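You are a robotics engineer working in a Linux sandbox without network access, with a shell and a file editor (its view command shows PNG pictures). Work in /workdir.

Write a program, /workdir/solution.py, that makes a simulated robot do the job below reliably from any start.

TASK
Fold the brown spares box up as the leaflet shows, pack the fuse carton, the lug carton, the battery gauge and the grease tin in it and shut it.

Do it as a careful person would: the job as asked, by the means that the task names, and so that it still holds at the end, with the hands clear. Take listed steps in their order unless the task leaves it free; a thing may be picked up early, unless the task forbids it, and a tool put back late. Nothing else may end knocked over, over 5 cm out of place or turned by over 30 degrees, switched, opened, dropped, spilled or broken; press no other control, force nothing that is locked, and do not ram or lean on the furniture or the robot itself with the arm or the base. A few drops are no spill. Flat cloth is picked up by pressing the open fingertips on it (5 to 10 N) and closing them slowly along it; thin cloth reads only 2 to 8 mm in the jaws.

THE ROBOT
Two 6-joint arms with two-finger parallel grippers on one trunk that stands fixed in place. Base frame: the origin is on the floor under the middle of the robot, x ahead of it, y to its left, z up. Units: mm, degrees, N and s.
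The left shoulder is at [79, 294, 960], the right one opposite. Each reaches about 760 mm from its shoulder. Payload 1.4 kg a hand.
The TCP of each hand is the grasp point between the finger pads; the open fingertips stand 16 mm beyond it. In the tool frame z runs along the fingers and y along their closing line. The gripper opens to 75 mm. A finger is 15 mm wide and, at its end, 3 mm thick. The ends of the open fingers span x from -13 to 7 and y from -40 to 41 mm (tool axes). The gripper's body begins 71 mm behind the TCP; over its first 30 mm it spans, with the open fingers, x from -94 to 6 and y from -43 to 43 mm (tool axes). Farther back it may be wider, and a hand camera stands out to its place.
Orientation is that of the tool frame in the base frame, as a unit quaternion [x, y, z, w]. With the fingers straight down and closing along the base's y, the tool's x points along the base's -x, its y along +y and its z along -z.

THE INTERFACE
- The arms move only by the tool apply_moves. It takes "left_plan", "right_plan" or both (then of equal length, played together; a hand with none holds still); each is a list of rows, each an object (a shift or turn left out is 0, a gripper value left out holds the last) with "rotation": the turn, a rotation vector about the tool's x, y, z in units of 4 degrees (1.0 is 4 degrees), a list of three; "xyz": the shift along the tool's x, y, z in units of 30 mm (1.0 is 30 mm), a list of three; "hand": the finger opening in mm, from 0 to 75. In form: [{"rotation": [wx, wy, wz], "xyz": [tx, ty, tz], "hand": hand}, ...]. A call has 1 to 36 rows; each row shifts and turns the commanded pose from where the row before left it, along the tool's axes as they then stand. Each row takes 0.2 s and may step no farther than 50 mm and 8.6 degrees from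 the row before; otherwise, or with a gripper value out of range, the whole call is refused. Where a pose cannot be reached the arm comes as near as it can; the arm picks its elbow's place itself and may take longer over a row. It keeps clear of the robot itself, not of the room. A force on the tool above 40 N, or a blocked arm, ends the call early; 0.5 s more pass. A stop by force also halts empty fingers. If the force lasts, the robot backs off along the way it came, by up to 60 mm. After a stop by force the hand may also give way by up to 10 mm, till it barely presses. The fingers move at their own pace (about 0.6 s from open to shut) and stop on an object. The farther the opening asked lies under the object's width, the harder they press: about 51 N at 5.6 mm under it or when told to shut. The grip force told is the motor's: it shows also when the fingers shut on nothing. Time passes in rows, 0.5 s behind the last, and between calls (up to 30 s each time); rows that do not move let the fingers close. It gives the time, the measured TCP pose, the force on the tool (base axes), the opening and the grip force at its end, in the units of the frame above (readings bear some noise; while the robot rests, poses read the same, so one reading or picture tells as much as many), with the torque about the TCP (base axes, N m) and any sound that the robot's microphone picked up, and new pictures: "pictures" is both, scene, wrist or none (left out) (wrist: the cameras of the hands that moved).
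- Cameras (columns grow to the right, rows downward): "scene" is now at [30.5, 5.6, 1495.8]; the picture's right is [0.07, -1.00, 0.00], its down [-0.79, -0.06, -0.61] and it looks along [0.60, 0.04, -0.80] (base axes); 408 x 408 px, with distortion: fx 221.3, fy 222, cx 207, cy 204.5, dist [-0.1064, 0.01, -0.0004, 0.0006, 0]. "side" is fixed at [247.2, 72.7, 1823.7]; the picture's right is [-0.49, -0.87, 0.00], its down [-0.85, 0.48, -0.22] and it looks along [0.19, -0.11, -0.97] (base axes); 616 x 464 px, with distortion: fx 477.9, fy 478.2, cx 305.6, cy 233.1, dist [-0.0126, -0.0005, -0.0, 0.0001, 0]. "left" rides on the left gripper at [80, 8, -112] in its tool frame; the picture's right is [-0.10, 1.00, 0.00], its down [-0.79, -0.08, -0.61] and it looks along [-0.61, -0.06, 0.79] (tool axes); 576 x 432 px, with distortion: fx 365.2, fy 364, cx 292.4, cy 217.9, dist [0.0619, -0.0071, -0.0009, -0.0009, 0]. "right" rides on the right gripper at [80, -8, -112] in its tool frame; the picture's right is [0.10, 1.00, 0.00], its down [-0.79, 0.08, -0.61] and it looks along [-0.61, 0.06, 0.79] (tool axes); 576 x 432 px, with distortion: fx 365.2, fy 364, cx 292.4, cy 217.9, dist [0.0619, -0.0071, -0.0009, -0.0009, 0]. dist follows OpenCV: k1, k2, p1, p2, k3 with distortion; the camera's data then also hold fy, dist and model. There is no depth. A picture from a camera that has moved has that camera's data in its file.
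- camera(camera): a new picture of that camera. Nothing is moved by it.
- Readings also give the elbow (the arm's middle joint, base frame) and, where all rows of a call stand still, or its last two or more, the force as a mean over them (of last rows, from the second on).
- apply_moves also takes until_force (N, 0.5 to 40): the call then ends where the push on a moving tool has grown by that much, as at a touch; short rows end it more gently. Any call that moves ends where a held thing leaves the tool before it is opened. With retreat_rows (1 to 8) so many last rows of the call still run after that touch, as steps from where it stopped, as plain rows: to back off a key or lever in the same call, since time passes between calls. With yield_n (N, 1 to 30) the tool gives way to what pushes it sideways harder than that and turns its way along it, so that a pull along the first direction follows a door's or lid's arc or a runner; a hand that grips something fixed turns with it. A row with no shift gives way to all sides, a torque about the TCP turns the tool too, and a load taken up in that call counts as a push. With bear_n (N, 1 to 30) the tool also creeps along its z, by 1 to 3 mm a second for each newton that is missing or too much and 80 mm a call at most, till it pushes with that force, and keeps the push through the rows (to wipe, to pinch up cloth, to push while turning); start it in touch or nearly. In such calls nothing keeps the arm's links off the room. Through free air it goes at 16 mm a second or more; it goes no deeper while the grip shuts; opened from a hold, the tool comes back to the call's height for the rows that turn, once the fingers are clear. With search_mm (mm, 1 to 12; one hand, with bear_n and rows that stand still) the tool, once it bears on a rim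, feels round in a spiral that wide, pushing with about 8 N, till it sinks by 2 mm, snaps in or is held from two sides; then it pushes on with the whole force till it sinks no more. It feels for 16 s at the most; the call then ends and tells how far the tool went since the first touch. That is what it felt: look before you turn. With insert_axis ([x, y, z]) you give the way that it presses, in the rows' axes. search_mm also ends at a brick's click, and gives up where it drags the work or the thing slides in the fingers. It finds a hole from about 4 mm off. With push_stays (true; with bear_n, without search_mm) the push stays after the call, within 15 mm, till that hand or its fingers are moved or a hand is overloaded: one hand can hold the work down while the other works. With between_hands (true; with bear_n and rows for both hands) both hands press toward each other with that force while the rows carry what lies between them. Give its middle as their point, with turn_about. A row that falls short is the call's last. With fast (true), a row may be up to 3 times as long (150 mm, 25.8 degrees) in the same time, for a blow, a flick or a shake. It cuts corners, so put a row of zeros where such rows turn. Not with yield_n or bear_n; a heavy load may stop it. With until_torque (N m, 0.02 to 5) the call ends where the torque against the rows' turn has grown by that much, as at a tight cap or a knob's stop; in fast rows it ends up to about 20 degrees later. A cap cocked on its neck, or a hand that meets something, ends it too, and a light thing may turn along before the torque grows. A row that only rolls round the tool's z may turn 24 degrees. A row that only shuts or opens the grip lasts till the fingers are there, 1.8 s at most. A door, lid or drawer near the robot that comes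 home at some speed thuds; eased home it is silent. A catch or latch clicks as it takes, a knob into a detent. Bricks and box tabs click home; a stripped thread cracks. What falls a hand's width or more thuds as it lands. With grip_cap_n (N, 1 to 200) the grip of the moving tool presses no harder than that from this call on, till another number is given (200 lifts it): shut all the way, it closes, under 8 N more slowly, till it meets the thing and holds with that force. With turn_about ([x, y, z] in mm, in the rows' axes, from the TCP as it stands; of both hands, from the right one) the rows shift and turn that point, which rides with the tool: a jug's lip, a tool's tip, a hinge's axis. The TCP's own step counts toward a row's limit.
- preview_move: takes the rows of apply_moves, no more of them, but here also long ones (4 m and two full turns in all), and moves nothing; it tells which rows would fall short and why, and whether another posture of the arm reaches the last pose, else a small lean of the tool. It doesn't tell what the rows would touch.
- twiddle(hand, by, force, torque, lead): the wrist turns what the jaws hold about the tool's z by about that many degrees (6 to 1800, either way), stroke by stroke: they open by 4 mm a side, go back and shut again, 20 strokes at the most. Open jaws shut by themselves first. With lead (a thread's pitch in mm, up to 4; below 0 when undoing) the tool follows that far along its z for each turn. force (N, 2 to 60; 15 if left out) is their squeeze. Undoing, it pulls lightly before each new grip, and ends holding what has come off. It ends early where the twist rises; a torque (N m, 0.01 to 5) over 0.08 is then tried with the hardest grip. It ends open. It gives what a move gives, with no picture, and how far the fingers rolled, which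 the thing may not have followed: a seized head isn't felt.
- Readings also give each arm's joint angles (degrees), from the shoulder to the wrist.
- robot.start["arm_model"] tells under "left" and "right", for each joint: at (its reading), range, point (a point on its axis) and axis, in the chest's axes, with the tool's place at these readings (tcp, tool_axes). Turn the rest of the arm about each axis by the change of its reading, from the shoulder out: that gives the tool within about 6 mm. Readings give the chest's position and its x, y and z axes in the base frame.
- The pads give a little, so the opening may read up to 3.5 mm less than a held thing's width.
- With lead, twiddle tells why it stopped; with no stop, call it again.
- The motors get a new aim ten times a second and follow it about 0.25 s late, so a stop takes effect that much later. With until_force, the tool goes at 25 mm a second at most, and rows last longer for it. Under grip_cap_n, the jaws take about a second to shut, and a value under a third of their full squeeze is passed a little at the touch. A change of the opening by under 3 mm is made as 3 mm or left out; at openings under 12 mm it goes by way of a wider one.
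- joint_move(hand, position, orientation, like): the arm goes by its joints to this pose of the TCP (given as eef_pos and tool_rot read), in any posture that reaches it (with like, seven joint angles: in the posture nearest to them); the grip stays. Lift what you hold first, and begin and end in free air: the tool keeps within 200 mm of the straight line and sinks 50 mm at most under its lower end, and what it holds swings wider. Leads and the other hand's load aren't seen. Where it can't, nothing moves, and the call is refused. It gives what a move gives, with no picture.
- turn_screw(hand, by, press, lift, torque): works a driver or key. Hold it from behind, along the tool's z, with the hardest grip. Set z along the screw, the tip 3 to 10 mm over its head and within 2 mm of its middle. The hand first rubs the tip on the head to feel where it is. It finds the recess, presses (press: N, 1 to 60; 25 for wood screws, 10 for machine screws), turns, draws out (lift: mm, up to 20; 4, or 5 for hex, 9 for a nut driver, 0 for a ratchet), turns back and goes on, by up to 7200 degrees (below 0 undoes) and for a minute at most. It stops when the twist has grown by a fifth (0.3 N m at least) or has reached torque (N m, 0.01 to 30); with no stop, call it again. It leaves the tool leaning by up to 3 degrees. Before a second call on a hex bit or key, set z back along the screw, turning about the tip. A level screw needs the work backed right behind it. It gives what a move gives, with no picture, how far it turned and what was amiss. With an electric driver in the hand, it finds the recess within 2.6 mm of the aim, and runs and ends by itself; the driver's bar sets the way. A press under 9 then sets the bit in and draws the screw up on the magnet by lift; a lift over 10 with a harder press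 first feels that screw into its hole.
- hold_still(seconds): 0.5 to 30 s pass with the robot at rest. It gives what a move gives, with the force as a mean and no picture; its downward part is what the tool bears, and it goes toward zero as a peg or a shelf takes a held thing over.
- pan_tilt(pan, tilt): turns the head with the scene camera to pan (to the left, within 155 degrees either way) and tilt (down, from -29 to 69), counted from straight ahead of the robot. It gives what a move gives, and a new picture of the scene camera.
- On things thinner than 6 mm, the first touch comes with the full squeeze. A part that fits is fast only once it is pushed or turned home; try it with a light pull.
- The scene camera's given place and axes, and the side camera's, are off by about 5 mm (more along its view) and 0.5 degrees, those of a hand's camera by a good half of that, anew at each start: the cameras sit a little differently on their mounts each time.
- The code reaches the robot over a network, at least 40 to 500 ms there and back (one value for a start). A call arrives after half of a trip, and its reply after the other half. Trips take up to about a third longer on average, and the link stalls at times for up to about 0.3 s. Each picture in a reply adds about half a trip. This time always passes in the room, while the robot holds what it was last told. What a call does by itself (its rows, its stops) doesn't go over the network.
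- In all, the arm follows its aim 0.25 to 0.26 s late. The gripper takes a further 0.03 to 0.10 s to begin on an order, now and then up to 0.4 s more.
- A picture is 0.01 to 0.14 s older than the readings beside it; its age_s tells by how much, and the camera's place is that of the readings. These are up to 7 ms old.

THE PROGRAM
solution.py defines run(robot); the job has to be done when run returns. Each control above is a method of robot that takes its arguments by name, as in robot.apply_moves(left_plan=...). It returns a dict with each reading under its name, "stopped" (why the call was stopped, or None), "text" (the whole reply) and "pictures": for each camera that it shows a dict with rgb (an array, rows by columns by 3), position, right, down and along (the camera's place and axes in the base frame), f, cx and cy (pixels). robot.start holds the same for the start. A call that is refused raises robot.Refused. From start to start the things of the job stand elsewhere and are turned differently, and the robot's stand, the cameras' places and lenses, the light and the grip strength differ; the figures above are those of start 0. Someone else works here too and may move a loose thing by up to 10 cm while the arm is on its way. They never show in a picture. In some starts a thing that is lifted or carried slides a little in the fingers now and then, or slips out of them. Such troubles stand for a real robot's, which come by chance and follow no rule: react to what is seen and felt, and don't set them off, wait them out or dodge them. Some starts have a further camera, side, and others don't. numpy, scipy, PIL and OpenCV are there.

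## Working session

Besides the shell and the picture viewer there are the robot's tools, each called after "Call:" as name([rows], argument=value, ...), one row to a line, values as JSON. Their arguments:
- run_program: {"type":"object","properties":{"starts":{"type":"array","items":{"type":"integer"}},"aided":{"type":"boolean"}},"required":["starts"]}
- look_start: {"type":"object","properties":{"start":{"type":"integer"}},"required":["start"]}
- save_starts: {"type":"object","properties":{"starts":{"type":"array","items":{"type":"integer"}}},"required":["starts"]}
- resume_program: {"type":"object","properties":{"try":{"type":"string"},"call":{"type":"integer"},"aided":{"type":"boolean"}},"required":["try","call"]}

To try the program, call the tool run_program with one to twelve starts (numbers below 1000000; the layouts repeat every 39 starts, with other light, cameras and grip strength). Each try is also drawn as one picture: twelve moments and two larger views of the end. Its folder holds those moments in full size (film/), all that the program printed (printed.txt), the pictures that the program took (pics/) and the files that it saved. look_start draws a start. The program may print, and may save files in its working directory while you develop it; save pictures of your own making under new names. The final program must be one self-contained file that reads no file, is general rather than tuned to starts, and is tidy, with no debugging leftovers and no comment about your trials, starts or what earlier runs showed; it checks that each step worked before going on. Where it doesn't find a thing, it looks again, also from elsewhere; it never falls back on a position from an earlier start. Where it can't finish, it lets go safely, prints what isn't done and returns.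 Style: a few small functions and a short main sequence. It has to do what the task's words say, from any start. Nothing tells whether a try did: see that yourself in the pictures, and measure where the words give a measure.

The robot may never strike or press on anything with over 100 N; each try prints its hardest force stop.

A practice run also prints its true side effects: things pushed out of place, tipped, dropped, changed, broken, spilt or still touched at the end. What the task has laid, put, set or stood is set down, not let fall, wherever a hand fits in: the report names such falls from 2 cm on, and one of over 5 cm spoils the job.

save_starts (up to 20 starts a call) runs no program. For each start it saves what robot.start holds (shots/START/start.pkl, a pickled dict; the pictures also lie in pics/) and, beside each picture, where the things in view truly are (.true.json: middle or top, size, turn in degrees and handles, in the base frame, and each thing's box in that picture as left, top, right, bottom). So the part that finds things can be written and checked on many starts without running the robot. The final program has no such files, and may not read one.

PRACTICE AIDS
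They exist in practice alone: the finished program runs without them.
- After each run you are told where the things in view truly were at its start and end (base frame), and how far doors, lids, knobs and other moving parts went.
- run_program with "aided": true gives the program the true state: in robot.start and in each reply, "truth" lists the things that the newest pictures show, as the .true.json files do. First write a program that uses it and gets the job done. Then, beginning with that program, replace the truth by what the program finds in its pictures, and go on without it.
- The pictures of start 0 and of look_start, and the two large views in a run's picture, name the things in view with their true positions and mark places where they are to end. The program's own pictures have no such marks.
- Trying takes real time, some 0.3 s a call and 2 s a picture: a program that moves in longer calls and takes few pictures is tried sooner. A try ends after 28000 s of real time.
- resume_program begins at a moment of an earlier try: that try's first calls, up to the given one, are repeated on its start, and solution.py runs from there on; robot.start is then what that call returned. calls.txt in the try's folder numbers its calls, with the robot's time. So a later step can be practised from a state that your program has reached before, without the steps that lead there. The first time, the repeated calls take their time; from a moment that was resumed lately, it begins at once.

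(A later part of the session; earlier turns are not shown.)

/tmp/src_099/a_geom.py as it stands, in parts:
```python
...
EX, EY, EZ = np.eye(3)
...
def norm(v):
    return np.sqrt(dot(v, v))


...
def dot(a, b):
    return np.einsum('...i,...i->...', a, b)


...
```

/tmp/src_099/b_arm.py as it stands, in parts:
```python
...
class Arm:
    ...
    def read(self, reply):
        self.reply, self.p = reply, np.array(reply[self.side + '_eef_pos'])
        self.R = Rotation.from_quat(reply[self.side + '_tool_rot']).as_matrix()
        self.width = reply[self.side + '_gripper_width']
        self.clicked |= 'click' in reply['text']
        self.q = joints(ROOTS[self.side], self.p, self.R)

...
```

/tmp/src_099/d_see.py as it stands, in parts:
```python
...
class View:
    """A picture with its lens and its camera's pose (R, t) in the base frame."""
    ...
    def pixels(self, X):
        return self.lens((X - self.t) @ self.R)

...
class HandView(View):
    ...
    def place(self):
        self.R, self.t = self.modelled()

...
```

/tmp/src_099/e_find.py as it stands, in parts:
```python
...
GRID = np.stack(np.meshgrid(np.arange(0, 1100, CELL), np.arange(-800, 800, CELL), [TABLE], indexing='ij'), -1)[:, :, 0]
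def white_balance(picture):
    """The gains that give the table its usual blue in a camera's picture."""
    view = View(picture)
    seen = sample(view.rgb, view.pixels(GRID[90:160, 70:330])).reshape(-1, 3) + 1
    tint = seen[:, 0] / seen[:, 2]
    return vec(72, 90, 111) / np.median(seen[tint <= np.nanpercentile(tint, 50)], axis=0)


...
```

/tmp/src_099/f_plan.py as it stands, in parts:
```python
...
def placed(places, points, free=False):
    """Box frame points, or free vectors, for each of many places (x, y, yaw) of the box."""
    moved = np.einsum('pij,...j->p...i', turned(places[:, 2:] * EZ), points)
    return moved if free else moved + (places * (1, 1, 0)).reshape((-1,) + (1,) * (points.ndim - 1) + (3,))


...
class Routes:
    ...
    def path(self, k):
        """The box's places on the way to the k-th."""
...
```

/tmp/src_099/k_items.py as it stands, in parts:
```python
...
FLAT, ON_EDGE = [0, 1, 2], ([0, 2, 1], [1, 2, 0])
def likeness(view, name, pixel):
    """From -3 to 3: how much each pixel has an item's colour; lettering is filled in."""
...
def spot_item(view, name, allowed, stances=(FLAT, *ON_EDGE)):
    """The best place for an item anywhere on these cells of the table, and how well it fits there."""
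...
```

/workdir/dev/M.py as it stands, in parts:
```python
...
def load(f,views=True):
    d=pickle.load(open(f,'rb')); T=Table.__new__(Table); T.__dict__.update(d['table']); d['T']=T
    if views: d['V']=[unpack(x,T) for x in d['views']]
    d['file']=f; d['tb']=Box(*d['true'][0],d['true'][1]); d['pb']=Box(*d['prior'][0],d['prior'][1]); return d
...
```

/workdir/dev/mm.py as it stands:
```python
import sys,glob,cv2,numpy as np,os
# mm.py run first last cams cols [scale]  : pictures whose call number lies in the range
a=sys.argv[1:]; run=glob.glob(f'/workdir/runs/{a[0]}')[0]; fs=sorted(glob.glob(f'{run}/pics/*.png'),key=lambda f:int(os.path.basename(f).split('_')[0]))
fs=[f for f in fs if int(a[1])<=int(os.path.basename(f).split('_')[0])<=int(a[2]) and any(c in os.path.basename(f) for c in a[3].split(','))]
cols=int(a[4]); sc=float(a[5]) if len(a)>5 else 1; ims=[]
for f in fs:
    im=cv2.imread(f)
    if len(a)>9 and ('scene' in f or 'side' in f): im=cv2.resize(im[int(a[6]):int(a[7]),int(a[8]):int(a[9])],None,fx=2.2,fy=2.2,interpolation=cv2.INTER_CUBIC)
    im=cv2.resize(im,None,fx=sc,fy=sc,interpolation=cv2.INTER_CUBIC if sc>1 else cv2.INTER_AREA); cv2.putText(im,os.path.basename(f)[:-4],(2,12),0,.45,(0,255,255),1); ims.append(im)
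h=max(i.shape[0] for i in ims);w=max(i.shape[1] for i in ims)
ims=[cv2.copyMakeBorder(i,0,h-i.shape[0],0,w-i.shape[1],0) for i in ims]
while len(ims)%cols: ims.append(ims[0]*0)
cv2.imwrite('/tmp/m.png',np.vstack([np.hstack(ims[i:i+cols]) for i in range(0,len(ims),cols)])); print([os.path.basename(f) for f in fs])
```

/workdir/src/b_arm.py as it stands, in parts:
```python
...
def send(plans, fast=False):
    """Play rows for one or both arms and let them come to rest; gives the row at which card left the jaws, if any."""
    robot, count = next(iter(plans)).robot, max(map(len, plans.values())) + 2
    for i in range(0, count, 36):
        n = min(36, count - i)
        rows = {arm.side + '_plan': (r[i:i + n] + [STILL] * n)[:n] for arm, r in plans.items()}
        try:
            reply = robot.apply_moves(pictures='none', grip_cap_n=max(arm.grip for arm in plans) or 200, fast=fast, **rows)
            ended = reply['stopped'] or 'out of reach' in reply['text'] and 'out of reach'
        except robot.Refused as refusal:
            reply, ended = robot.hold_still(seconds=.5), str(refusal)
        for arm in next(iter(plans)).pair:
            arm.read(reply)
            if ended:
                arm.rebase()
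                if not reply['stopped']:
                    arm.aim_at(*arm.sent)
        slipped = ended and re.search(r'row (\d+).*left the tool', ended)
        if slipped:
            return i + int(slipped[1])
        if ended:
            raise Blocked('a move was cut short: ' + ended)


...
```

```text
truly, at the start (base frame, mm): brown spares box middle [416.0, 65.0, 741.0], turned -169.0 degrees; fuse carton middle [366.0, 419.0, 749.0], turned 59.0 degrees; brown spares box inside top [416.0, 64.0, 743.0], turned -169.0 degrees; lug carton middle [524.0, 359.0, 750.0], turned -31.0 degrees; battery gauge middle [457.0, -380.0, 750.0], turned 108.0 degrees; grease tin middle [522.0, -293.0, 749.0], turned 139.0 degrees; brown spares box right front ear middle [277.0, 142.0, 741.0], turned to -0.0 degrees (shut 90.0, open 0.0); brown spares box wall top middle [390.0, 191.0, 741.0], turned to -0.0 degrees (shut 90.0, open 0.0); brown spares box front wall middle [396.0, 164.0, 741.0], turned to -0.0 degrees (shut 90.0, open 0.0); brown spares box inner wall middle [385.0, 217.0, 741.0], turned to 0.0 degrees (shut 90.0, open 0.0); brown spares box right side middle [297.0, 42.0, 741.0], turned to 0.0 degrees (shut 90.0, open 0.0); brown spares box right back ear middle [317.0, -57.0, 741.0], turned to 0.0 degrees (shut 90.0, open 0.0); brown spares box left front ear middle [514.0, 189.0, 741.0], turned to -0.0 degrees (shut 90.0, open 0.0); brown spares box back wall middle [435.0, -33.0, 741.0], turned to -0.0 degrees (shut 90.0, open 0.0); brown spares box left side middle [534.0, 89.0, 741.0], turned to 0.0 degrees (shut 90.0, open 0.0); brown spares box right lid wing middle [346.0, -152.0, 741.0], turned to 0.0 degrees (shut 90.0, open 0.0)
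truly, at the end (base frame, mm): brown spares box middle [403.0, 11.0, 741.0], turned -180.0 degrees; fuse carton middle [440.0, -20.0, 752.0], turned -89.0 degrees; brown spares box inside top [403.0, 9.0, 743.0], turned -180.0 degrees; lug carton middle [363.0, -27.0, 753.0], turned -89.0 degrees; battery gauge middle [438.0, 40.0, 753.0], turned -179.0 degrees; grease tin middle [364.0, 38.0, 752.0], turned -132.0 degrees; brown spares box wall top middle [403.0, 84.0, 790.0], turned to 81.4 degrees (shut 90.0, open 0.0); brown spares box right front ear middle [336.0, 84.0, 765.0], turned to 89.6 degrees (shut 90.0, open 0.0); brown spares box front wall middle [403.0, 87.0, 766.0], turned to 89.5 degrees (shut 90.0, open 0.0); brown spares box inner wall middle [403.0, 80.0, 767.0], turned to 97.6 degrees (shut 90.0, open 0.0); brown spares box lid flap middle [403.0, 76.0, 763.0], turned to 84.6 degrees (shut 90.0, open 0.0); brown spares box right back ear middle [334.0, -63.0, 765.0], turned to 89.4 degrees (shut 90.0, open 0.0); brown spares box back wall middle [404.0, -67.0, 766.0], turned to 87.5 degrees (shut 90.0, open 0.0); brown spares box left front ear middle [470.0, 84.0, 766.0], turned to 89.6 degrees (shut 90.0, open 0.0); brown spares box left back ear middle [473.0, -62.0, 765.0], turned to 89.4 degrees (shut 90.0, open 0.0)
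truly, parts that move: brown spares box right front ear turns from 90 (shut) to 0 (open) degrees: -0 at the start, -52.8 to 154 on the way, 89.6 at the end; brown spares box wall top turns from 90 (shut) to 0 (open) degrees: -0 at the start, -0.1 to 98 on the way, 81.4 at the end; brown spares box front wall turns from 90 (shut) to 0 (open) degrees: -0 at the start, -0.3 to 90.6 on the way, 89.5 at the end; brown spares box inner wall turns from 90 (shut) to 0 (open) degrees: 0 at the start, -0.6 to 119.9 on the way, 97.6 at the end; brown spares box right side turns from 90 (shut) to 0 (open) degrees: 0 at the start, 0 to 154.8 on the way, 90.1 at the end; brown spares box right back ear turns from 90 (shut) to 0 (open) degrees: 0 at the start, -53.2 to 153.6 on the way, 89.4 at the end; brown spares box left front ear turns from 90 (shut) to 0 (open) degrees: -0 at the start, -48.4 to 153.9 on the way, 89.6 at the end; brown spares box back wall turns from 90 (shut) to 0 (open) degrees: -0 at the start, -2.5 to 90.5 on the way, 87.5 at the end
The box is folded, packed and shut.

start 118: the program ran to its end; ended at 1776 s after 736 calls; force stops 1, the hardest at 40 N; side effects: none; picture: runs/099_start118/film.png
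truly, at the start (base frame, mm): brown spares box middle [319.0, 90.0, 741.0], turned 176.0 degrees; fuse carton middle [310.0, 347.0, 749.0], turned -131.0 degrees; brown spares box inside top [319.0, 88.0, 743.0], turned 176.0 degrees; lug carton middle [359.0, 444.0, 750.0], turned -39.0 degrees; battery gauge middle [385.0, -407.0, 750.0], turned -174.0 degrees; grease tin middle [508.0, -290.0, 749.0], turned -113.0 degrees; brown spares box wall top middle [328.0, 218.0, 741.0], turned to -0.0 degrees (shut 90.0, open 0.0); brown spares box front wall middle [326.0, 191.0, 741.0], turned to -0.0 degrees (shut 90.0, open 0.0); brown spares box lid middle [305.0, -106.0, 741.0], turned to 0.0 degrees (shut 90.0, open 0.0); brown spares box inner wall middle [330.0, 245.0, 741.0], turned to 0.0 degrees (shut 90.0, open 0.0); brown spares box back wall middle [311.0, -10.0, 741.0], turned to -0.0 degrees (shut 90.0, open 0.0); brown spares box lid flap middle [298.0, -196.0, 741.0], turned to 0.0 degrees (shut 90.0, open 0.0); brown spares box left lid wing middle [414.0, -117.0, 741.0], turned to 0.0 degrees (shut 90.0, open 0.0); brown spares box left front ear middle [446.0, 184.0, 741.0], turned to -0.0 degrees (shut 90.0, open 0.0); brown spares box right lid wing middle [194.0, -101.0, 741.0], turned to 0.0 degrees (shut 90.0, open 0.0); brown spares box right front ear middle [206.0, 201.0, 741.0], turned to -0.0 degrees (shut 90.0, open 0.0)
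truly, at the end (base frame, mm): brown spares box middle [404.0, -1.0, 741.0], turned -1.0 degrees; fuse carton middle [370.0, 32.0, 752.0], turned 89.0 degrees; brown spares box inside top [404.0, 1.0, 743.0], turned -1.0 degrees; lug carton middle [445.0, 29.0, 753.0], turned -91.0 degrees; battery gauge middle [368.0, -25.0, 753.0], turned -1.0 degrees; grease tin middle [439.0, -33.0, 752.0], turned -83.0 degrees; brown spares box wall top middle [403.0, -74.0, 790.0], turned to 79.9 degrees (shut 90.0, open 0.0); brown spares box left front ear middle [336.0, -74.0, 766.0], turned to 89.6 degrees (shut 90.0, open 0.0); brown spares box front wall middle [403.0, -78.0, 766.0], turned to 89.5 degrees (shut 90.0, open 0.0); brown spares box left back ear middle [335.0, 73.0, 766.0], turned to 89.6 degrees (shut 90.0, open 0.0); brown spares box back wall middle [405.0, 77.0, 766.0], turned to 87.6 degrees (shut 90.0, open 0.0); brown spares box inner wall middle [403.0, -71.0, 767.0], turned to 99.2 degrees (shut 90.0, open 0.0); brown spares box lid flap middle [403.0, -66.0, 763.0], turned to 84.6 degrees (shut 90.0, open 0.0); brown spares box right front ear middle [470.0, -75.0, 765.0], turned to 89.6 degrees (shut 90.0, open 0.0); brown spares box right back ear middle [474.0, 72.0, 765.0], turned to 89.6 degrees (shut 90.0, open 0.0)
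truly, parts that move: brown spares box wall top turns from 90 (shut) to 0 (open) degrees: -0 at the start, -0 to 98.3 on the way, 79.9 at the end; brown spares box front wall turns from 90 (shut) to 0 (open) degrees: -0 at the start, -1.8 to 90.6 on the way, 89.5 at the end; brown spares box lid turns from 90 (shut) to 0 (open) degrees: 0 at the start, -0.5 to 95.1 on the way, 95.1 at the end; brown spares box inner wall turns from 90 (shut) to 0 (open) degrees: 0 at the start, -0.5 to 119.6 on the way, 99.2 at the end; brown spares box back wall turns from 90 (shut) to 0 (open) degrees: -0 at the start, -3.2 to 90.5 on the way, 87.6 at the end; brown spares box lid flap turns from 90 (shut) to 0 (open) degrees: 0 at the start, 0 to 102.7 on the way, 84.6 at the end; brown spares box left lid wing turns from 90 (shut) to 0 (open) degrees: 0 at the start, 0 to 156.7 on the way, 91.7 at the end; brown spares box left front ear turns from 90 (shut) to 0 (open) degrees: -0 at the start, -50.6 to 152.5 on the way, 89.6 at the end
Trying again: a move was cut short: stopped in row 7 (left hand): the force on the tool passed its limit at 40 N (the readings are from after the stop); the commanded pose is now the measured one
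The box is folded, packed and shut.

start 119: the program ran to its end; ended at 1720 s after 701 calls; force stops 1, the hardest at 40 N; side effects: none; picture: runs/099_start119/film.png
truly, at the start (base frame, mm): brown spares box middle [439.0, 100.0, 741.0], turned -156.0 degrees; fuse carton middle [561.0, 364.0, 749.0], turned -77.0 degrees; brown spares box inside top [439.0, 98.0, 743.0], turned -156.0 degrees; lug carton middle [405.0, 357.0, 750.0], turned -117.0 degrees; battery gauge middle [330.0, -270.0, 750.0], turned 120.0 degrees; grease tin middle [483.0, -333.0, 749.0], turned 4.0 degrees; brown spares box inner wall middle [376.0, 242.0, 741.0], turned to 0.0 degrees (shut 90.0, open 0.0); brown spares box wall top middle [387.0, 217.0, 741.0], turned to -0.0 degrees (shut 90.0, open 0.0); brown spares box front wall middle [398.0, 192.0, 741.0], turned to -0.0 degrees (shut 90.0, open 0.0); brown spares box right back ear middle [369.0, -40.0, 741.0], turned to 0.0 degrees (shut 90.0, open 0.0); brown spares box right front ear middle [287.0, 145.0, 741.0], turned to -0.0 degrees (shut 90.0, open 0.0); brown spares box right side middle [328.0, 51.0, 741.0], turned to 0.0 degrees (shut 90.0, open 0.0); brown spares box right lid wing middle [419.0, -127.0, 741.0], turned to 0.0 degrees (shut 90.0, open 0.0); brown spares box left front ear middle [508.0, 242.0, 741.0], turned to -0.0 degrees (shut 90.0, open 0.0); brown spares box back wall middle [480.0, 8.0, 741.0], turned to -0.0 degrees (shut 90.0, open 0.0); brown spares box left side middle [549.0, 149.0, 741.0], turned to 0.0 degrees (shut 90.0, open 0.0)
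truly, at the end (base frame, mm): brown spares box middle [391.0, -41.0, 741.0], turned 3.0 degrees; fuse carton middle [350.0, -12.0, 752.0], turned -87.0 degrees; brown spares box inside top [390.0, -40.0, 743.0], turned 3.0 degrees; battery gauge middle [360.0, -67.0, 753.0], turned -177.0 degrees; grease tin middle [431.0, -62.0, 752.0], turned 99.0 degrees; brown spares box wall top middle [394.0, -115.0, 790.0], turned to 80.7 degrees (shut 90.0, open 0.0); brown spares box left front ear middle [328.0, -118.0, 765.0], turned to 89.6 degrees (shut 90.0, open 0.0); brown spares box front wall middle [395.0, -118.0, 766.0], turned to 89.5 degrees (shut 90.0, open 0.0); brown spares box inner wall middle [394.0, -111.0, 767.0], turned to 98.4 degrees (shut 90.0, open 0.0); brown spares box lid flap middle [394.0, -106.0, 763.0], turned to 84.8 degrees (shut 90.0, open 0.0); brown spares box right front ear middle [462.0, -111.0, 766.0], turned to 89.6 degrees (shut 90.0, open 0.0); brown spares box lid middle [390.0, -34.0, 786.0], turned to 94.9 degrees (shut 90.0, open 0.0); brown spares box back wall middle [387.0, 36.0, 766.0], turned to 87.6 degrees (shut 90.0, open 0.0); brown spares box left side middle [295.0, -46.0, 766.0], turned to 90.8 degrees (shut 90.0, open 0.0); brown spares box left lid wing middle [298.0, -41.0, 768.0], turned to 89.1 degrees (shut 90.0, open 0.0); brown spares box left back ear middle [318.0, 28.0, 765.0], turned to 90.6 degrees (shut 90.0, open 0.0)
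truly, parts that move: brown spares box inner wall turns from 90 (shut) to 0 (open) degrees: 0 at the start, -0.5 to 120.2 on the way, 98.4 at the end; brown spares box wall top turns from 90 (shut) to 0 (open) degrees: -0 at the start, -0 to 97.9 on the way, 80.7 at the end; brown spares box front wall turns from 90 (shut) to 0 (open) degrees: -0 at the start, -0.2 to 90.6 on the way, 89.5 at the end; brown spares box right back ear turns from 90 (shut) to 0 (open) degrees: 0 at the start, -32.9 to 155.5 on the way, 91 at the end; brown spares box right front ear turns from 90 (shut) to 0 (open) degrees: -0 at the start, -32.5 to 154.1 on the way, 89.6 at the end; brown spares box right side turns from 90 (shut) to 0 (open) degrees: 0 at the start, 0 to 149.8 on the way, 89.7 at the end; brown spares box right lid wing turns from 90 (shut) to 0 (open) degrees: 0 at the start, 0 to 157.4 on the way, 91.5 at the end; brown spares box left front ear turns from 90 (shut) to 0 (open) degrees: -0 at the start, -44.7 to 154.2 on the way, 89.6 at the end
Trying again: a move was cut short: stopped in row 6 (left hand): the force on the tool passed its limit at 40 N (the readings are from after the stop); the commanded pose is now the measured one
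The box is folded, packed and shut.

start 120: the program ran to its end; ended at 2121 s after 844 calls; force stops 0; side effects: none; picture: runs/099_start120/film.png
truly, at the start (base frame, mm): brown spares box middle [395.0, 60.0, 741.0], turned 11.0 degrees; fuse carton middle [478.0, 471.0, 749.0], turned -136.0 degrees; brown spares box inside top [394.0, 62.0, 743.0], turned 11.0 degrees; lug carton middle [299.0, 533.0, 750.0], turned -26.0 degrees; battery gauge middle [371.0, -257.0, 750.0], turned 48.0 degrees; grease tin middle [263.0, -168.0, 749.0], turned -119.0 degrees; brown spares box left lid wing middle [247.0, 234.0, 741.0], turned to 0.0 degrees (shut 90.0, open 0.0); brown spares box lid middle [356.0, 253.0, 741.0], turned to 0.0 degrees (shut 90.0, open 0.0); brown spares box lid flap middle [338.0, 342.0, 741.0], turned to 0.0 degrees (shut 90.0, open 0.0); brown spares box back wall middle [375.0, 159.0, 741.0], turned to -0.0 degrees (shut 90.0, open 0.0); brown spares box left back ear middle [257.0, 135.0, 741.0], turned to 0.0 degrees (shut 90.0, open 0.0); brown spares box right lid wing middle [464.0, 278.0, 741.0], turned to 0.0 degrees (shut 90.0, open 0.0); brown spares box right back ear middle [493.0, 182.0, 741.0], turned to 0.0 degrees (shut 90.0, open 0.0); brown spares box left side middle [276.0, 37.0, 741.0], turned to 0.0 degrees (shut 90.0, open 0.0); brown spares box right side middle [513.0, 84.0, 741.0], turned to 0.0 degrees (shut 90.0, open 0.0); leaflet middle [649.0, 223.0, 873.0], turned -91.0 degrees
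truly, at the end (base frame, mm): brown spares box middle [303.0, 140.0, 741.0], turned -163.0 degrees; fuse carton middle [351.0, 117.0, 752.0], turned 107.0 degrees; brown spares box inside top [304.0, 138.0, 743.0], turned -163.0 degrees; lug carton middle [272.0, 98.0, 753.0], turned 106.0 degrees; battery gauge middle [328.0, 181.0, 753.0], turned -163.0 degrees; grease tin middle [260.0, 157.0, 752.0], turned -129.0 degrees; brown spares box wall top middle [282.0, 210.0, 790.0], turned to 82.1 degrees (shut 90.0, open 0.0); brown spares box left front ear middle [347.0, 230.0, 766.0], turned to 89.6 degrees (shut 90.0, open 0.0); brown spares box front wall middle [281.0, 214.0, 766.0], turned to 89.5 degrees (shut 90.0, open 0.0); brown spares box inner wall middle [283.0, 207.0, 767.0], turned to 97.0 degrees (shut 90.0, open 0.0); brown spares box lid flap middle [285.0, 202.0, 763.0], turned to 84.6 degrees (shut 90.0, open 0.0); brown spares box left side middle [396.0, 168.0, 766.0], turned to 89.7 degrees (shut 90.0, open 0.0); brown spares box left lid wing middle [393.0, 162.0, 768.0], turned to 90.3 degrees (shut 90.0, open 0.0); brown spares box right front ear middle [218.0, 191.0, 765.0], turned to 89.6 degrees (shut 90.0, open 0.0); brown spares box lid middle [306.0, 133.0, 786.0], turned to 95.1 degrees (shut 90.0, open 0.0); brown spares box left back ear middle [391.0, 90.0, 766.0], turned to 89.4 degrees (shut 90.0, open 0.0)
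truly, parts that move: brown spares box left lid wing turns from 90 (shut) to 0 (open) degrees: 0 at the start, 0 to 156 on the way, 90.3 at the end; brown spares box lid turns from 90 (shut) to 0 (open) degrees: 0 at the start, -1.7 to 95.1 on the way, 95.1 at the end; brown spares box lid flap turns from 90 (shut) to 0 (open) degrees: 0 at the start, 0 to 118.2 on the way, 84.6 at the end; brown spares box back wall turns from 90 (shut) to 0 (open) degrees: -0 at the start, -2.7 to 90.5 on the way, 87.5 at the end; brown spares box left back ear turns from 90 (shut) to 0 (open) degrees: 0 at the start, -43.5 to 153.5 on the way, 89.4 at the end; brown spares box right lid wing turns from 90 (shut) to 0 (open) degrees: 0 at the start, 0 to 156.5 on the way, 91.2 at the end; brown spares box right back ear turns from 90 (shut) to 0 (open) degrees: 0 at the start, -49.3 to 154.1 on the way, 89.5 at the end; brown spares box left side turns from 90 (shut) to 0 (open) degrees: 0 at the start, 0 to 150.4 on the way, 89.7 at the end
Trying again: the grease tin is not in the fingers
The box is folded, packed and shut.
```

```bash
cd /workdir; cut -c1-150 /tmp/d3.txt | grep -i "LOOP\|FAIL\|Error"; wc -l /tmp/d3.txt; for s in 113 115; do ls runs/099_start$s/pics/*.png | xargs -n1 basename | sort -n | tail -1; done
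python3 - <<'E'
import glob,os,cv2,numpy as np
for s,first,step in ((113,700,2),):
    fs=sorted(glob.glob(f'/workdir/runs/099_start{s}/pics/*scene.png'),key=lambda f:int(os.path.basename(f).split('_')[0]))
    fs=[f for f in fs if int(os.path.basename(f).split('_')[0])>first][::step][:36]; ims=[]
    for f in fs:
        im=cv2.imread(f)[90:270,30:390].copy(); cv2.putText(im,os.path.basename(f)[:-10],(2,12),0,.45,(0,255,255),1); ims.append(im)
    while len(ims)%5: ims.append(ims[0]*0)
    cv2.imwrite('/tmp/m.png',np.vstack([np.hstack(ims[i:i+5]) for i in range(0,len(ims),5)]))
E
```

```text
11 /tmp/d3.txt
1660_left.png
900_right.png
```

View /tmp/m.png

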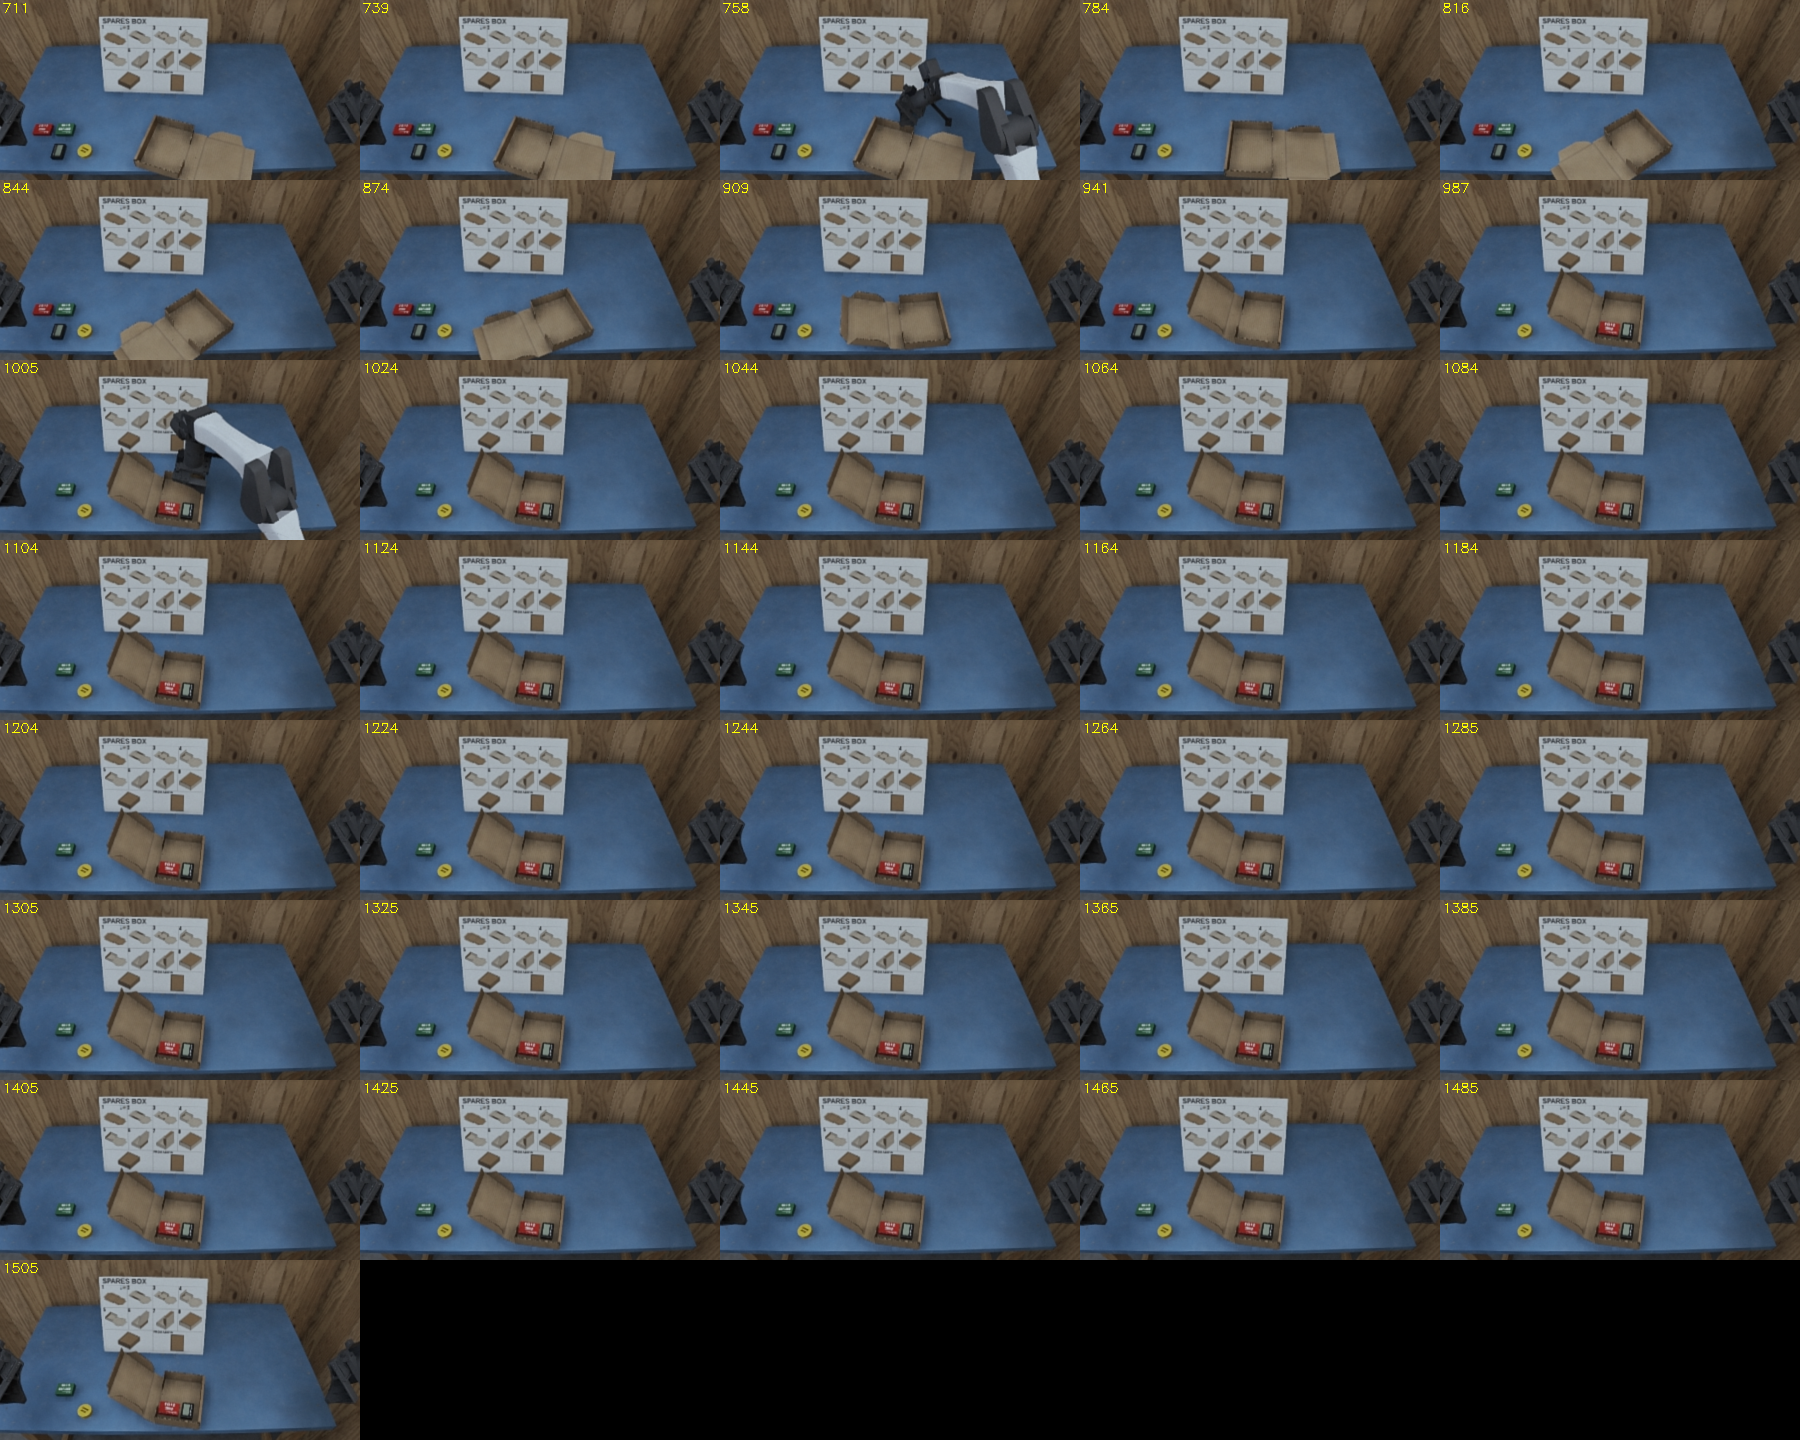

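```bash
cd /workdir; python3 dev/mm.py 099_start113 960 1036 left,right 6 .5; awk '{print $1,$2,$4}' runs/099_start113/calls.txt | sed -n '930,1010p' | tr '\n' ';' | sed 's/apply_moves/m/g; s/camera/c/g'
```

```text
['962_left.png', '965_left.png', '966_right.png', '968_left.png', '975_left.png', '985_left.png', '988_left.png', '989_right.png', '991_left.png', '993_left.png', '996_left.png', '1000_right.png', '1002_right.png', '1004_right.png', '1008_left.png', '1015_left.png', '1016_right.png', '1018_left.png', '1025_left.png', '1026_right.png', '1028_left.png', '1035_left.png', '1036_right.png']
930 2376.4 m;931 2379.1 m;932 2387.5 m;933 2393.3 m;934 2393.4 c;935 2395.1 m;936 2397.4 m;937 2399.5 m;938 2400.8 m;939 2402.3 m;940 2403.8 m;941 2405.3 m;942 2407.8 m;943 2409.4 m;944 2409.5 c;945 2416.5 m;946 2416.7 c;947 2417.0 c;948 2417.3 c;949 2424.5 m;950 2424.7 c;951 2429.9 m;952 2430.1 c;953 2438.1 m;954 2440.0 m;955 2440.2 c;956 2440.5 c;957 2446.9 m;958 2451.9 m;959 2452.1 c;960 2458.8 m;961 2459.0 c;962 2464.8 m;963 2465.0 c;964 2465.3 c;965 2469.7 m;966 2481.9 m;967 2482.1 c;968 2484.2 m;969 2486.5 m;970 2489.8 m;971 2493.1 m;972 2497.1 m;973 2497.3 c;974 2497.6 c;975 2497.9 c;976 2504.7 m;977 2504.9 c;978 2507.0 m;979 2509.3 m;980 2512.6 m;981 2515.9 m;982 2519.9 m;983 2520.1 c;984 2520.3 c;985 2520.7 c;986 2527.7 m;987 2527.8 c;988 2529.9 m;989 2532.2 m;990 2535.6 m;991 2538.9 m;992 2542.8 m;993 2543.0 c;994 2543.3 c;995 2543.6 c;996 2550.4 m;997 2550.6 c;998 2552.7 m;999 2555.0 m;1000 2558.3 m;1001 2561.6 m;1002 2565.5 m;1003 2565.7 c;1004 2566.0 c;1005 2566.3 c;1006 2573.2 m;1007 2573.4 c;1008 2575.5 m;1009 2577.8 m;1010 2581.1 m;
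```

View /tmp/m.png

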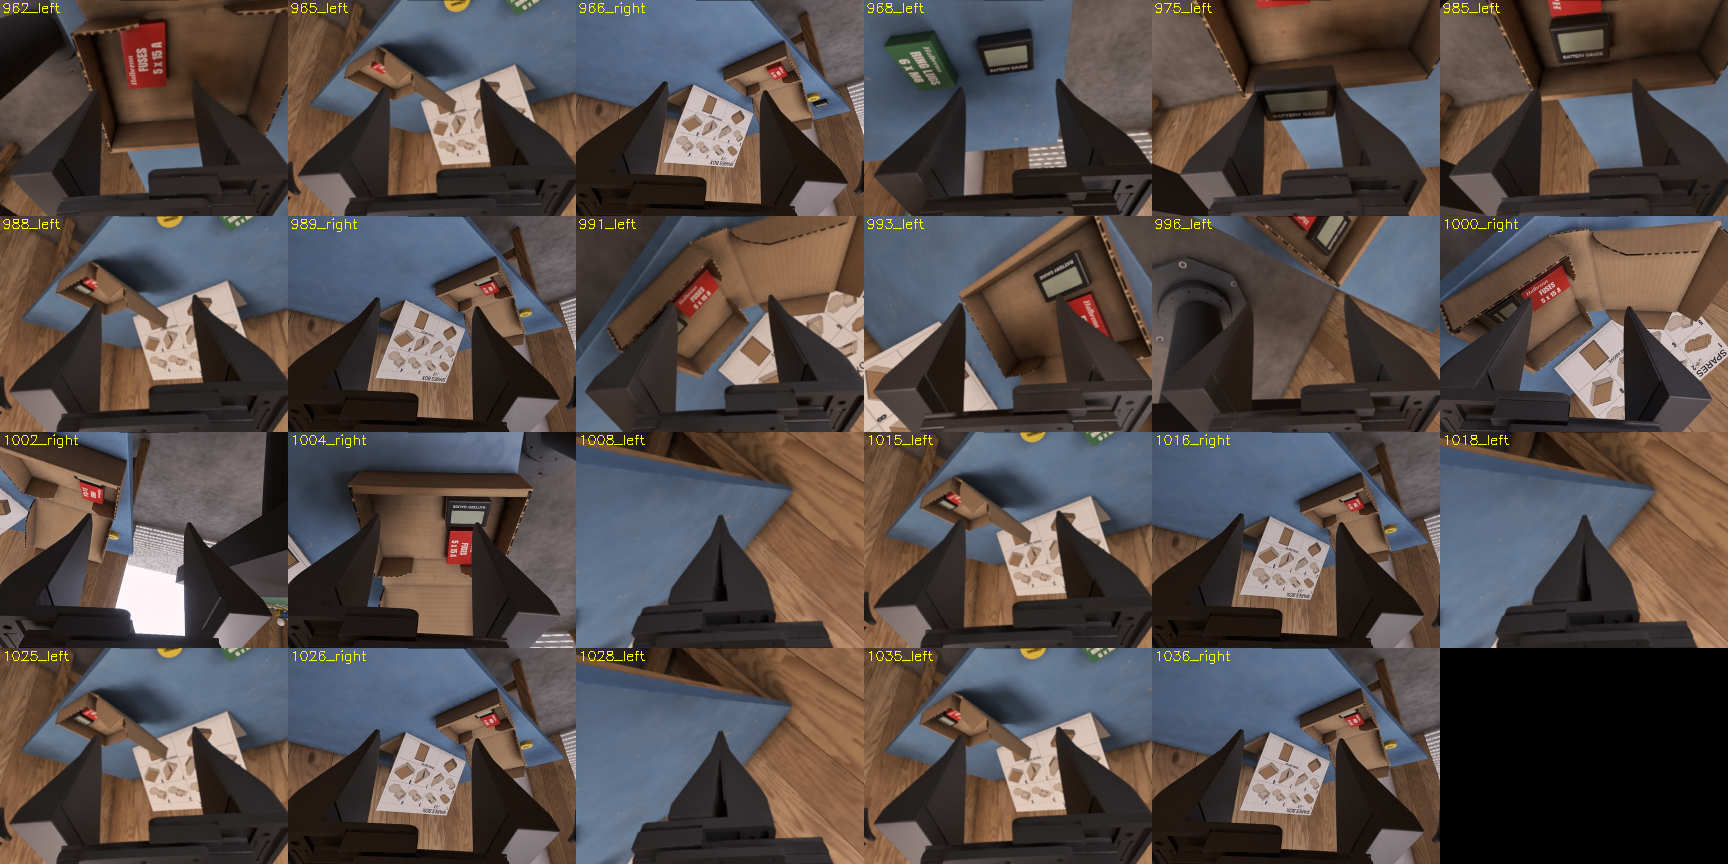

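```bash
cd /workdir; python3 dev/mm.py 099_start115 690 900 right 8 .4; python3 - <<'E'
import glob,os,cv2,numpy as np
fs=sorted(glob.glob(f'/workdir/runs/099_start115/pics/*scene.png'),key=lambda f:int(os.path.basename(f).split('_')[0]))
fs=[f for f in fs if int(os.path.basename(f).split('_')[0])>690][::2][:10]; ims=[]
for f in fs:
    im=cv2.imread(f)[120:290,40:408].copy(); cv2.putText(im,os.path.basename(f)[:-10],(2,12),0,.45,(0,255,255),1); ims.append(im)
while len(ims)%5: ims.append(ims[0]*0)
a=cv2.imread('/tmp/m.png'); b=np.vstack([np.hstack(ims[i:i+5]) for i in range(0,len(ims),5)]); w=min(a.shape[1],b.shape[1])
cv2.imwrite('/tmp/m.png',np.vstack([a[:,:w],b[:,:w]]))
E
```

```text
['692_right.png', '715_right.png', '738_right.png', '740_right.png', '751_right.png', '753_right.png', '757_right.png', '764_right.png', '766_right.png', '770_right.png', '777_right.png', '779_right.png', '783_right.png', '790_right.png', '792_right.png', '796_right.png', '803_right.png', '805_right.png', '812_right.png', '822_right.png', '826_right.png', '835_right.png', '844_right.png', '853_right.png', '862_right.png', '872_right.png', '881_right.png', '883_right.png', '898_right.png', '900_right.png']
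```

View /tmp/m.png

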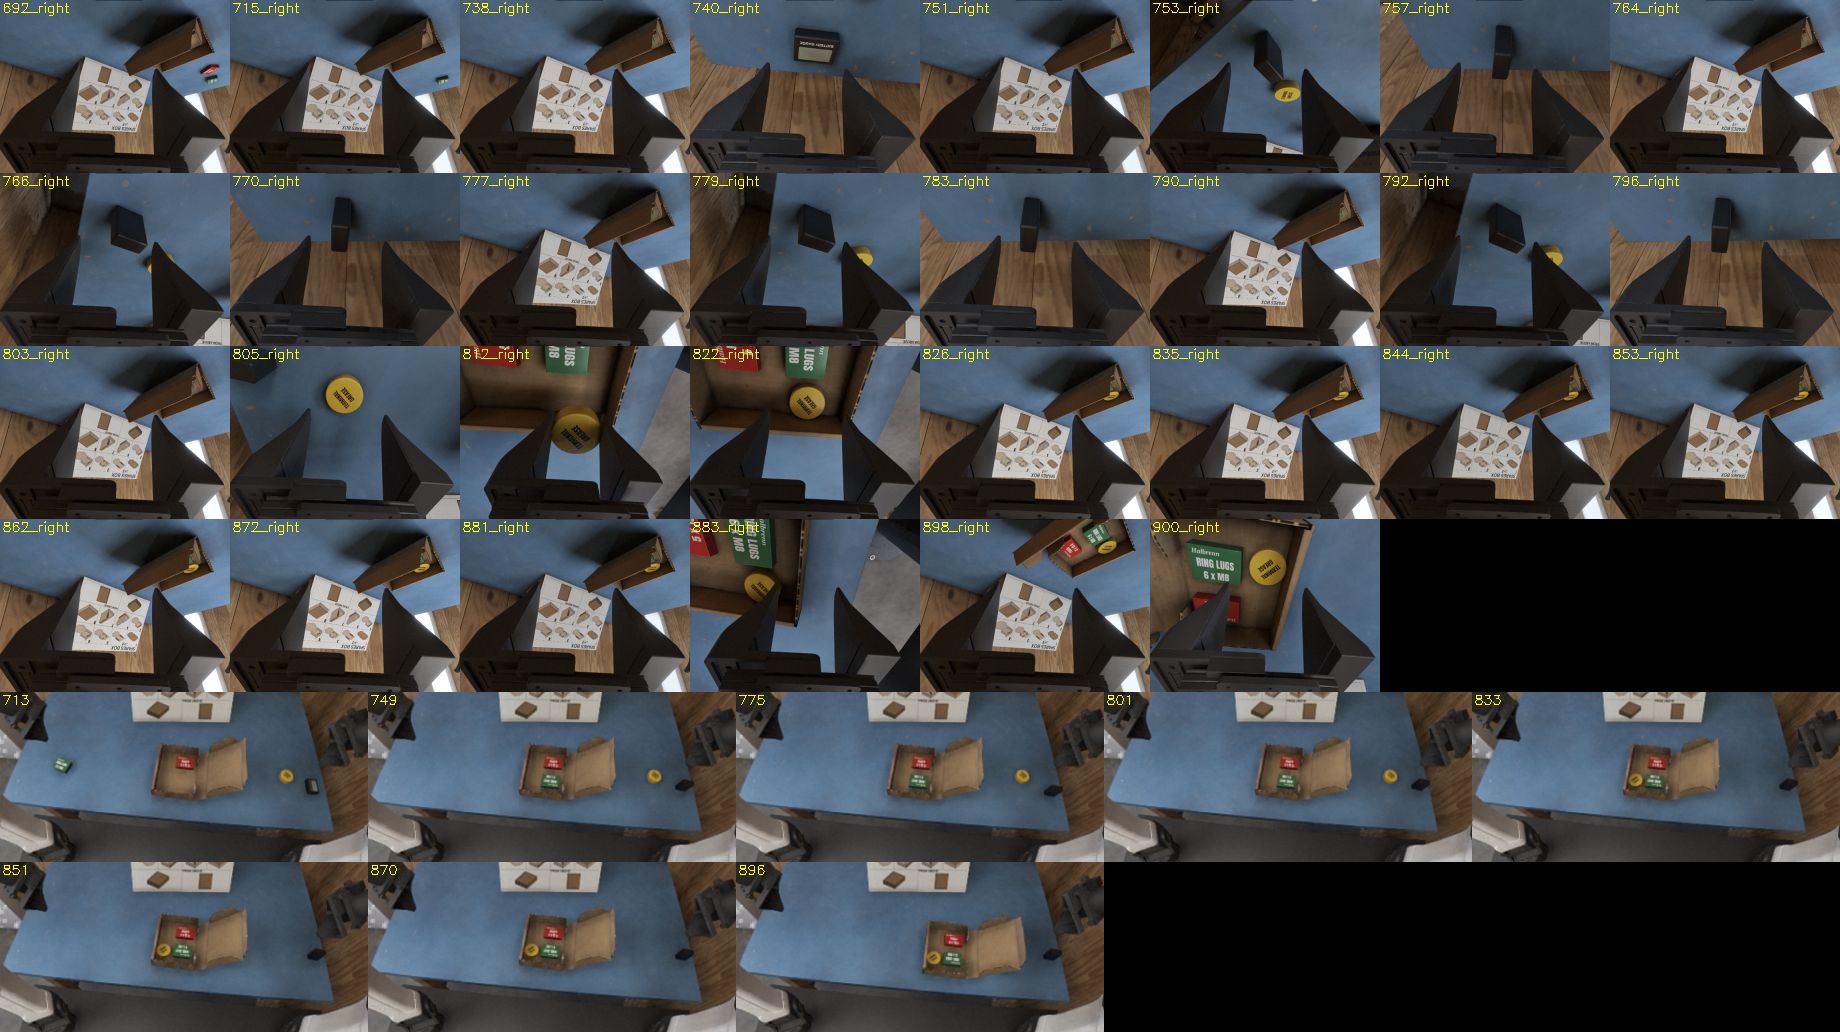

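```bash
cd /workdir
cd dev; cat > e3.py <<'E'
exec(open('M.py').read())
import json,time
def pic(run,n,cam):
    f='/workdir/runs/%s/pics/%03d_%s'%(run,n,cam); j=json.load(open(f+'.json')); j['rgb']=cv2.imread(f+'.png')[...,::-1].copy(); return j
def first(run,cam):
    import glob,os
    n=sorted(int(os.path.basename(f).split('_')[0]) for f in glob.glob('/workdir/runs/%s/pics/*_%s.png'%(run,cam)))[1]; return white_balance(pic(run,n,cam))
def viewof(run,n,cam): j=pic(run,n,cam); v=View(j,first(run,cam)); v.raw=j['rgb']; return v
def drawn(v,name,items):
    like=likeness(v,name,.7); im=np.clip(v.rgb*1.6,0,255).astype(np.uint8); im[...,2]=np.where(like>0,255,im[...,2])
    for i,c in zip(items,((0,255,0),(255,0,0),(255,255,0))):
        rim,out=i.rim(); P,n=placed(i.place[None],rim)[0]+i.floor*EZ,placed(i.place[None],out,True)[0]; P[...,2]+=i.size[2]*(dot(v.t-P,n)<0)
        for u in v.pixels(P): cv2.circle(im,tuple(int(x) for x in u),2,c,-1)
    return im[:260,140:440,::-1]
if __name__=='__main__':
  ims=[]
  for run,n,cam,name,at in [('099_start115',k,'right','battery gauge',(391,-519)) for k in (753,757,766,770,779,796)]+[('099_start113',985,'left','battery gauge',(442,-43)),('099_start113',993,'left','battery gauge',(442,-43)),('099_start115',822,'right','grease tin',(335,-10)),('099_start115',900,'right','grease tin',(338,-85))]:
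    v=viewof(run,n,cam); ok=norm(GRID[...,:2]-at)<90; res=[spot_item(v,name,ok,[st]) for st in (FLAT,*ON_EDGE)]
    print(n,*['%s %.2f'%(i.place.round(),f) for i,f in res]); ims.append(drawn(v,name,[i for i,f in res]))
  cv2.imwrite('/tmp/m.png',np.vstack([np.hstack(ims[:5]),np.hstack(ims[5:])]))
E
OMP_NUM_THREADS=1 python3 e3.py
```

```text
753 [ 397. -523.   78.] 0.43 [ 387. -517.   76.] 0.41 [ 384. -524.   80.] 0.63
757 [ 365. -529.   81.] 0.52 [ 357. -525.   74.] 0.54 [ 360. -480.  -95.] 0.40
766 [ 319. -598.   -3.] 0.54 [ 363. -519.   81.] 0.54 [ 348. -520. -101.] 0.66
770 [ 376. -528.   80.] 0.48 [ 367. -524.   80.] 0.45 [ 382. -511.   -8.] 0.49
779 [ 331. -597.   -1.] 0.49 [ 378. -521.   82.] 0.53 [ 361. -522.   78.] 0.66
796 [ 402. -534. -109.] 0.50 [ 393. -528.   78.] 0.49 [ 394. -523.   72.] 0.46
985 [442. -56. -14.] 0.50 [447. -54. -15.] 0.41 [447. -31. -19.] 0.37
993 [448. -52. -13.] 0.76 [433. -58. -13.] 0.38 [433. -57. -13.] 0.40
822 [358.  60.   0.] 0.77 [324. -38.  41.] 0.22 [324. -38.  41.] 0.22
900 [341. -64.   0.] 0.98 [330. -69. 108.] 0.25 [330. -69. 108.] 0.25
```

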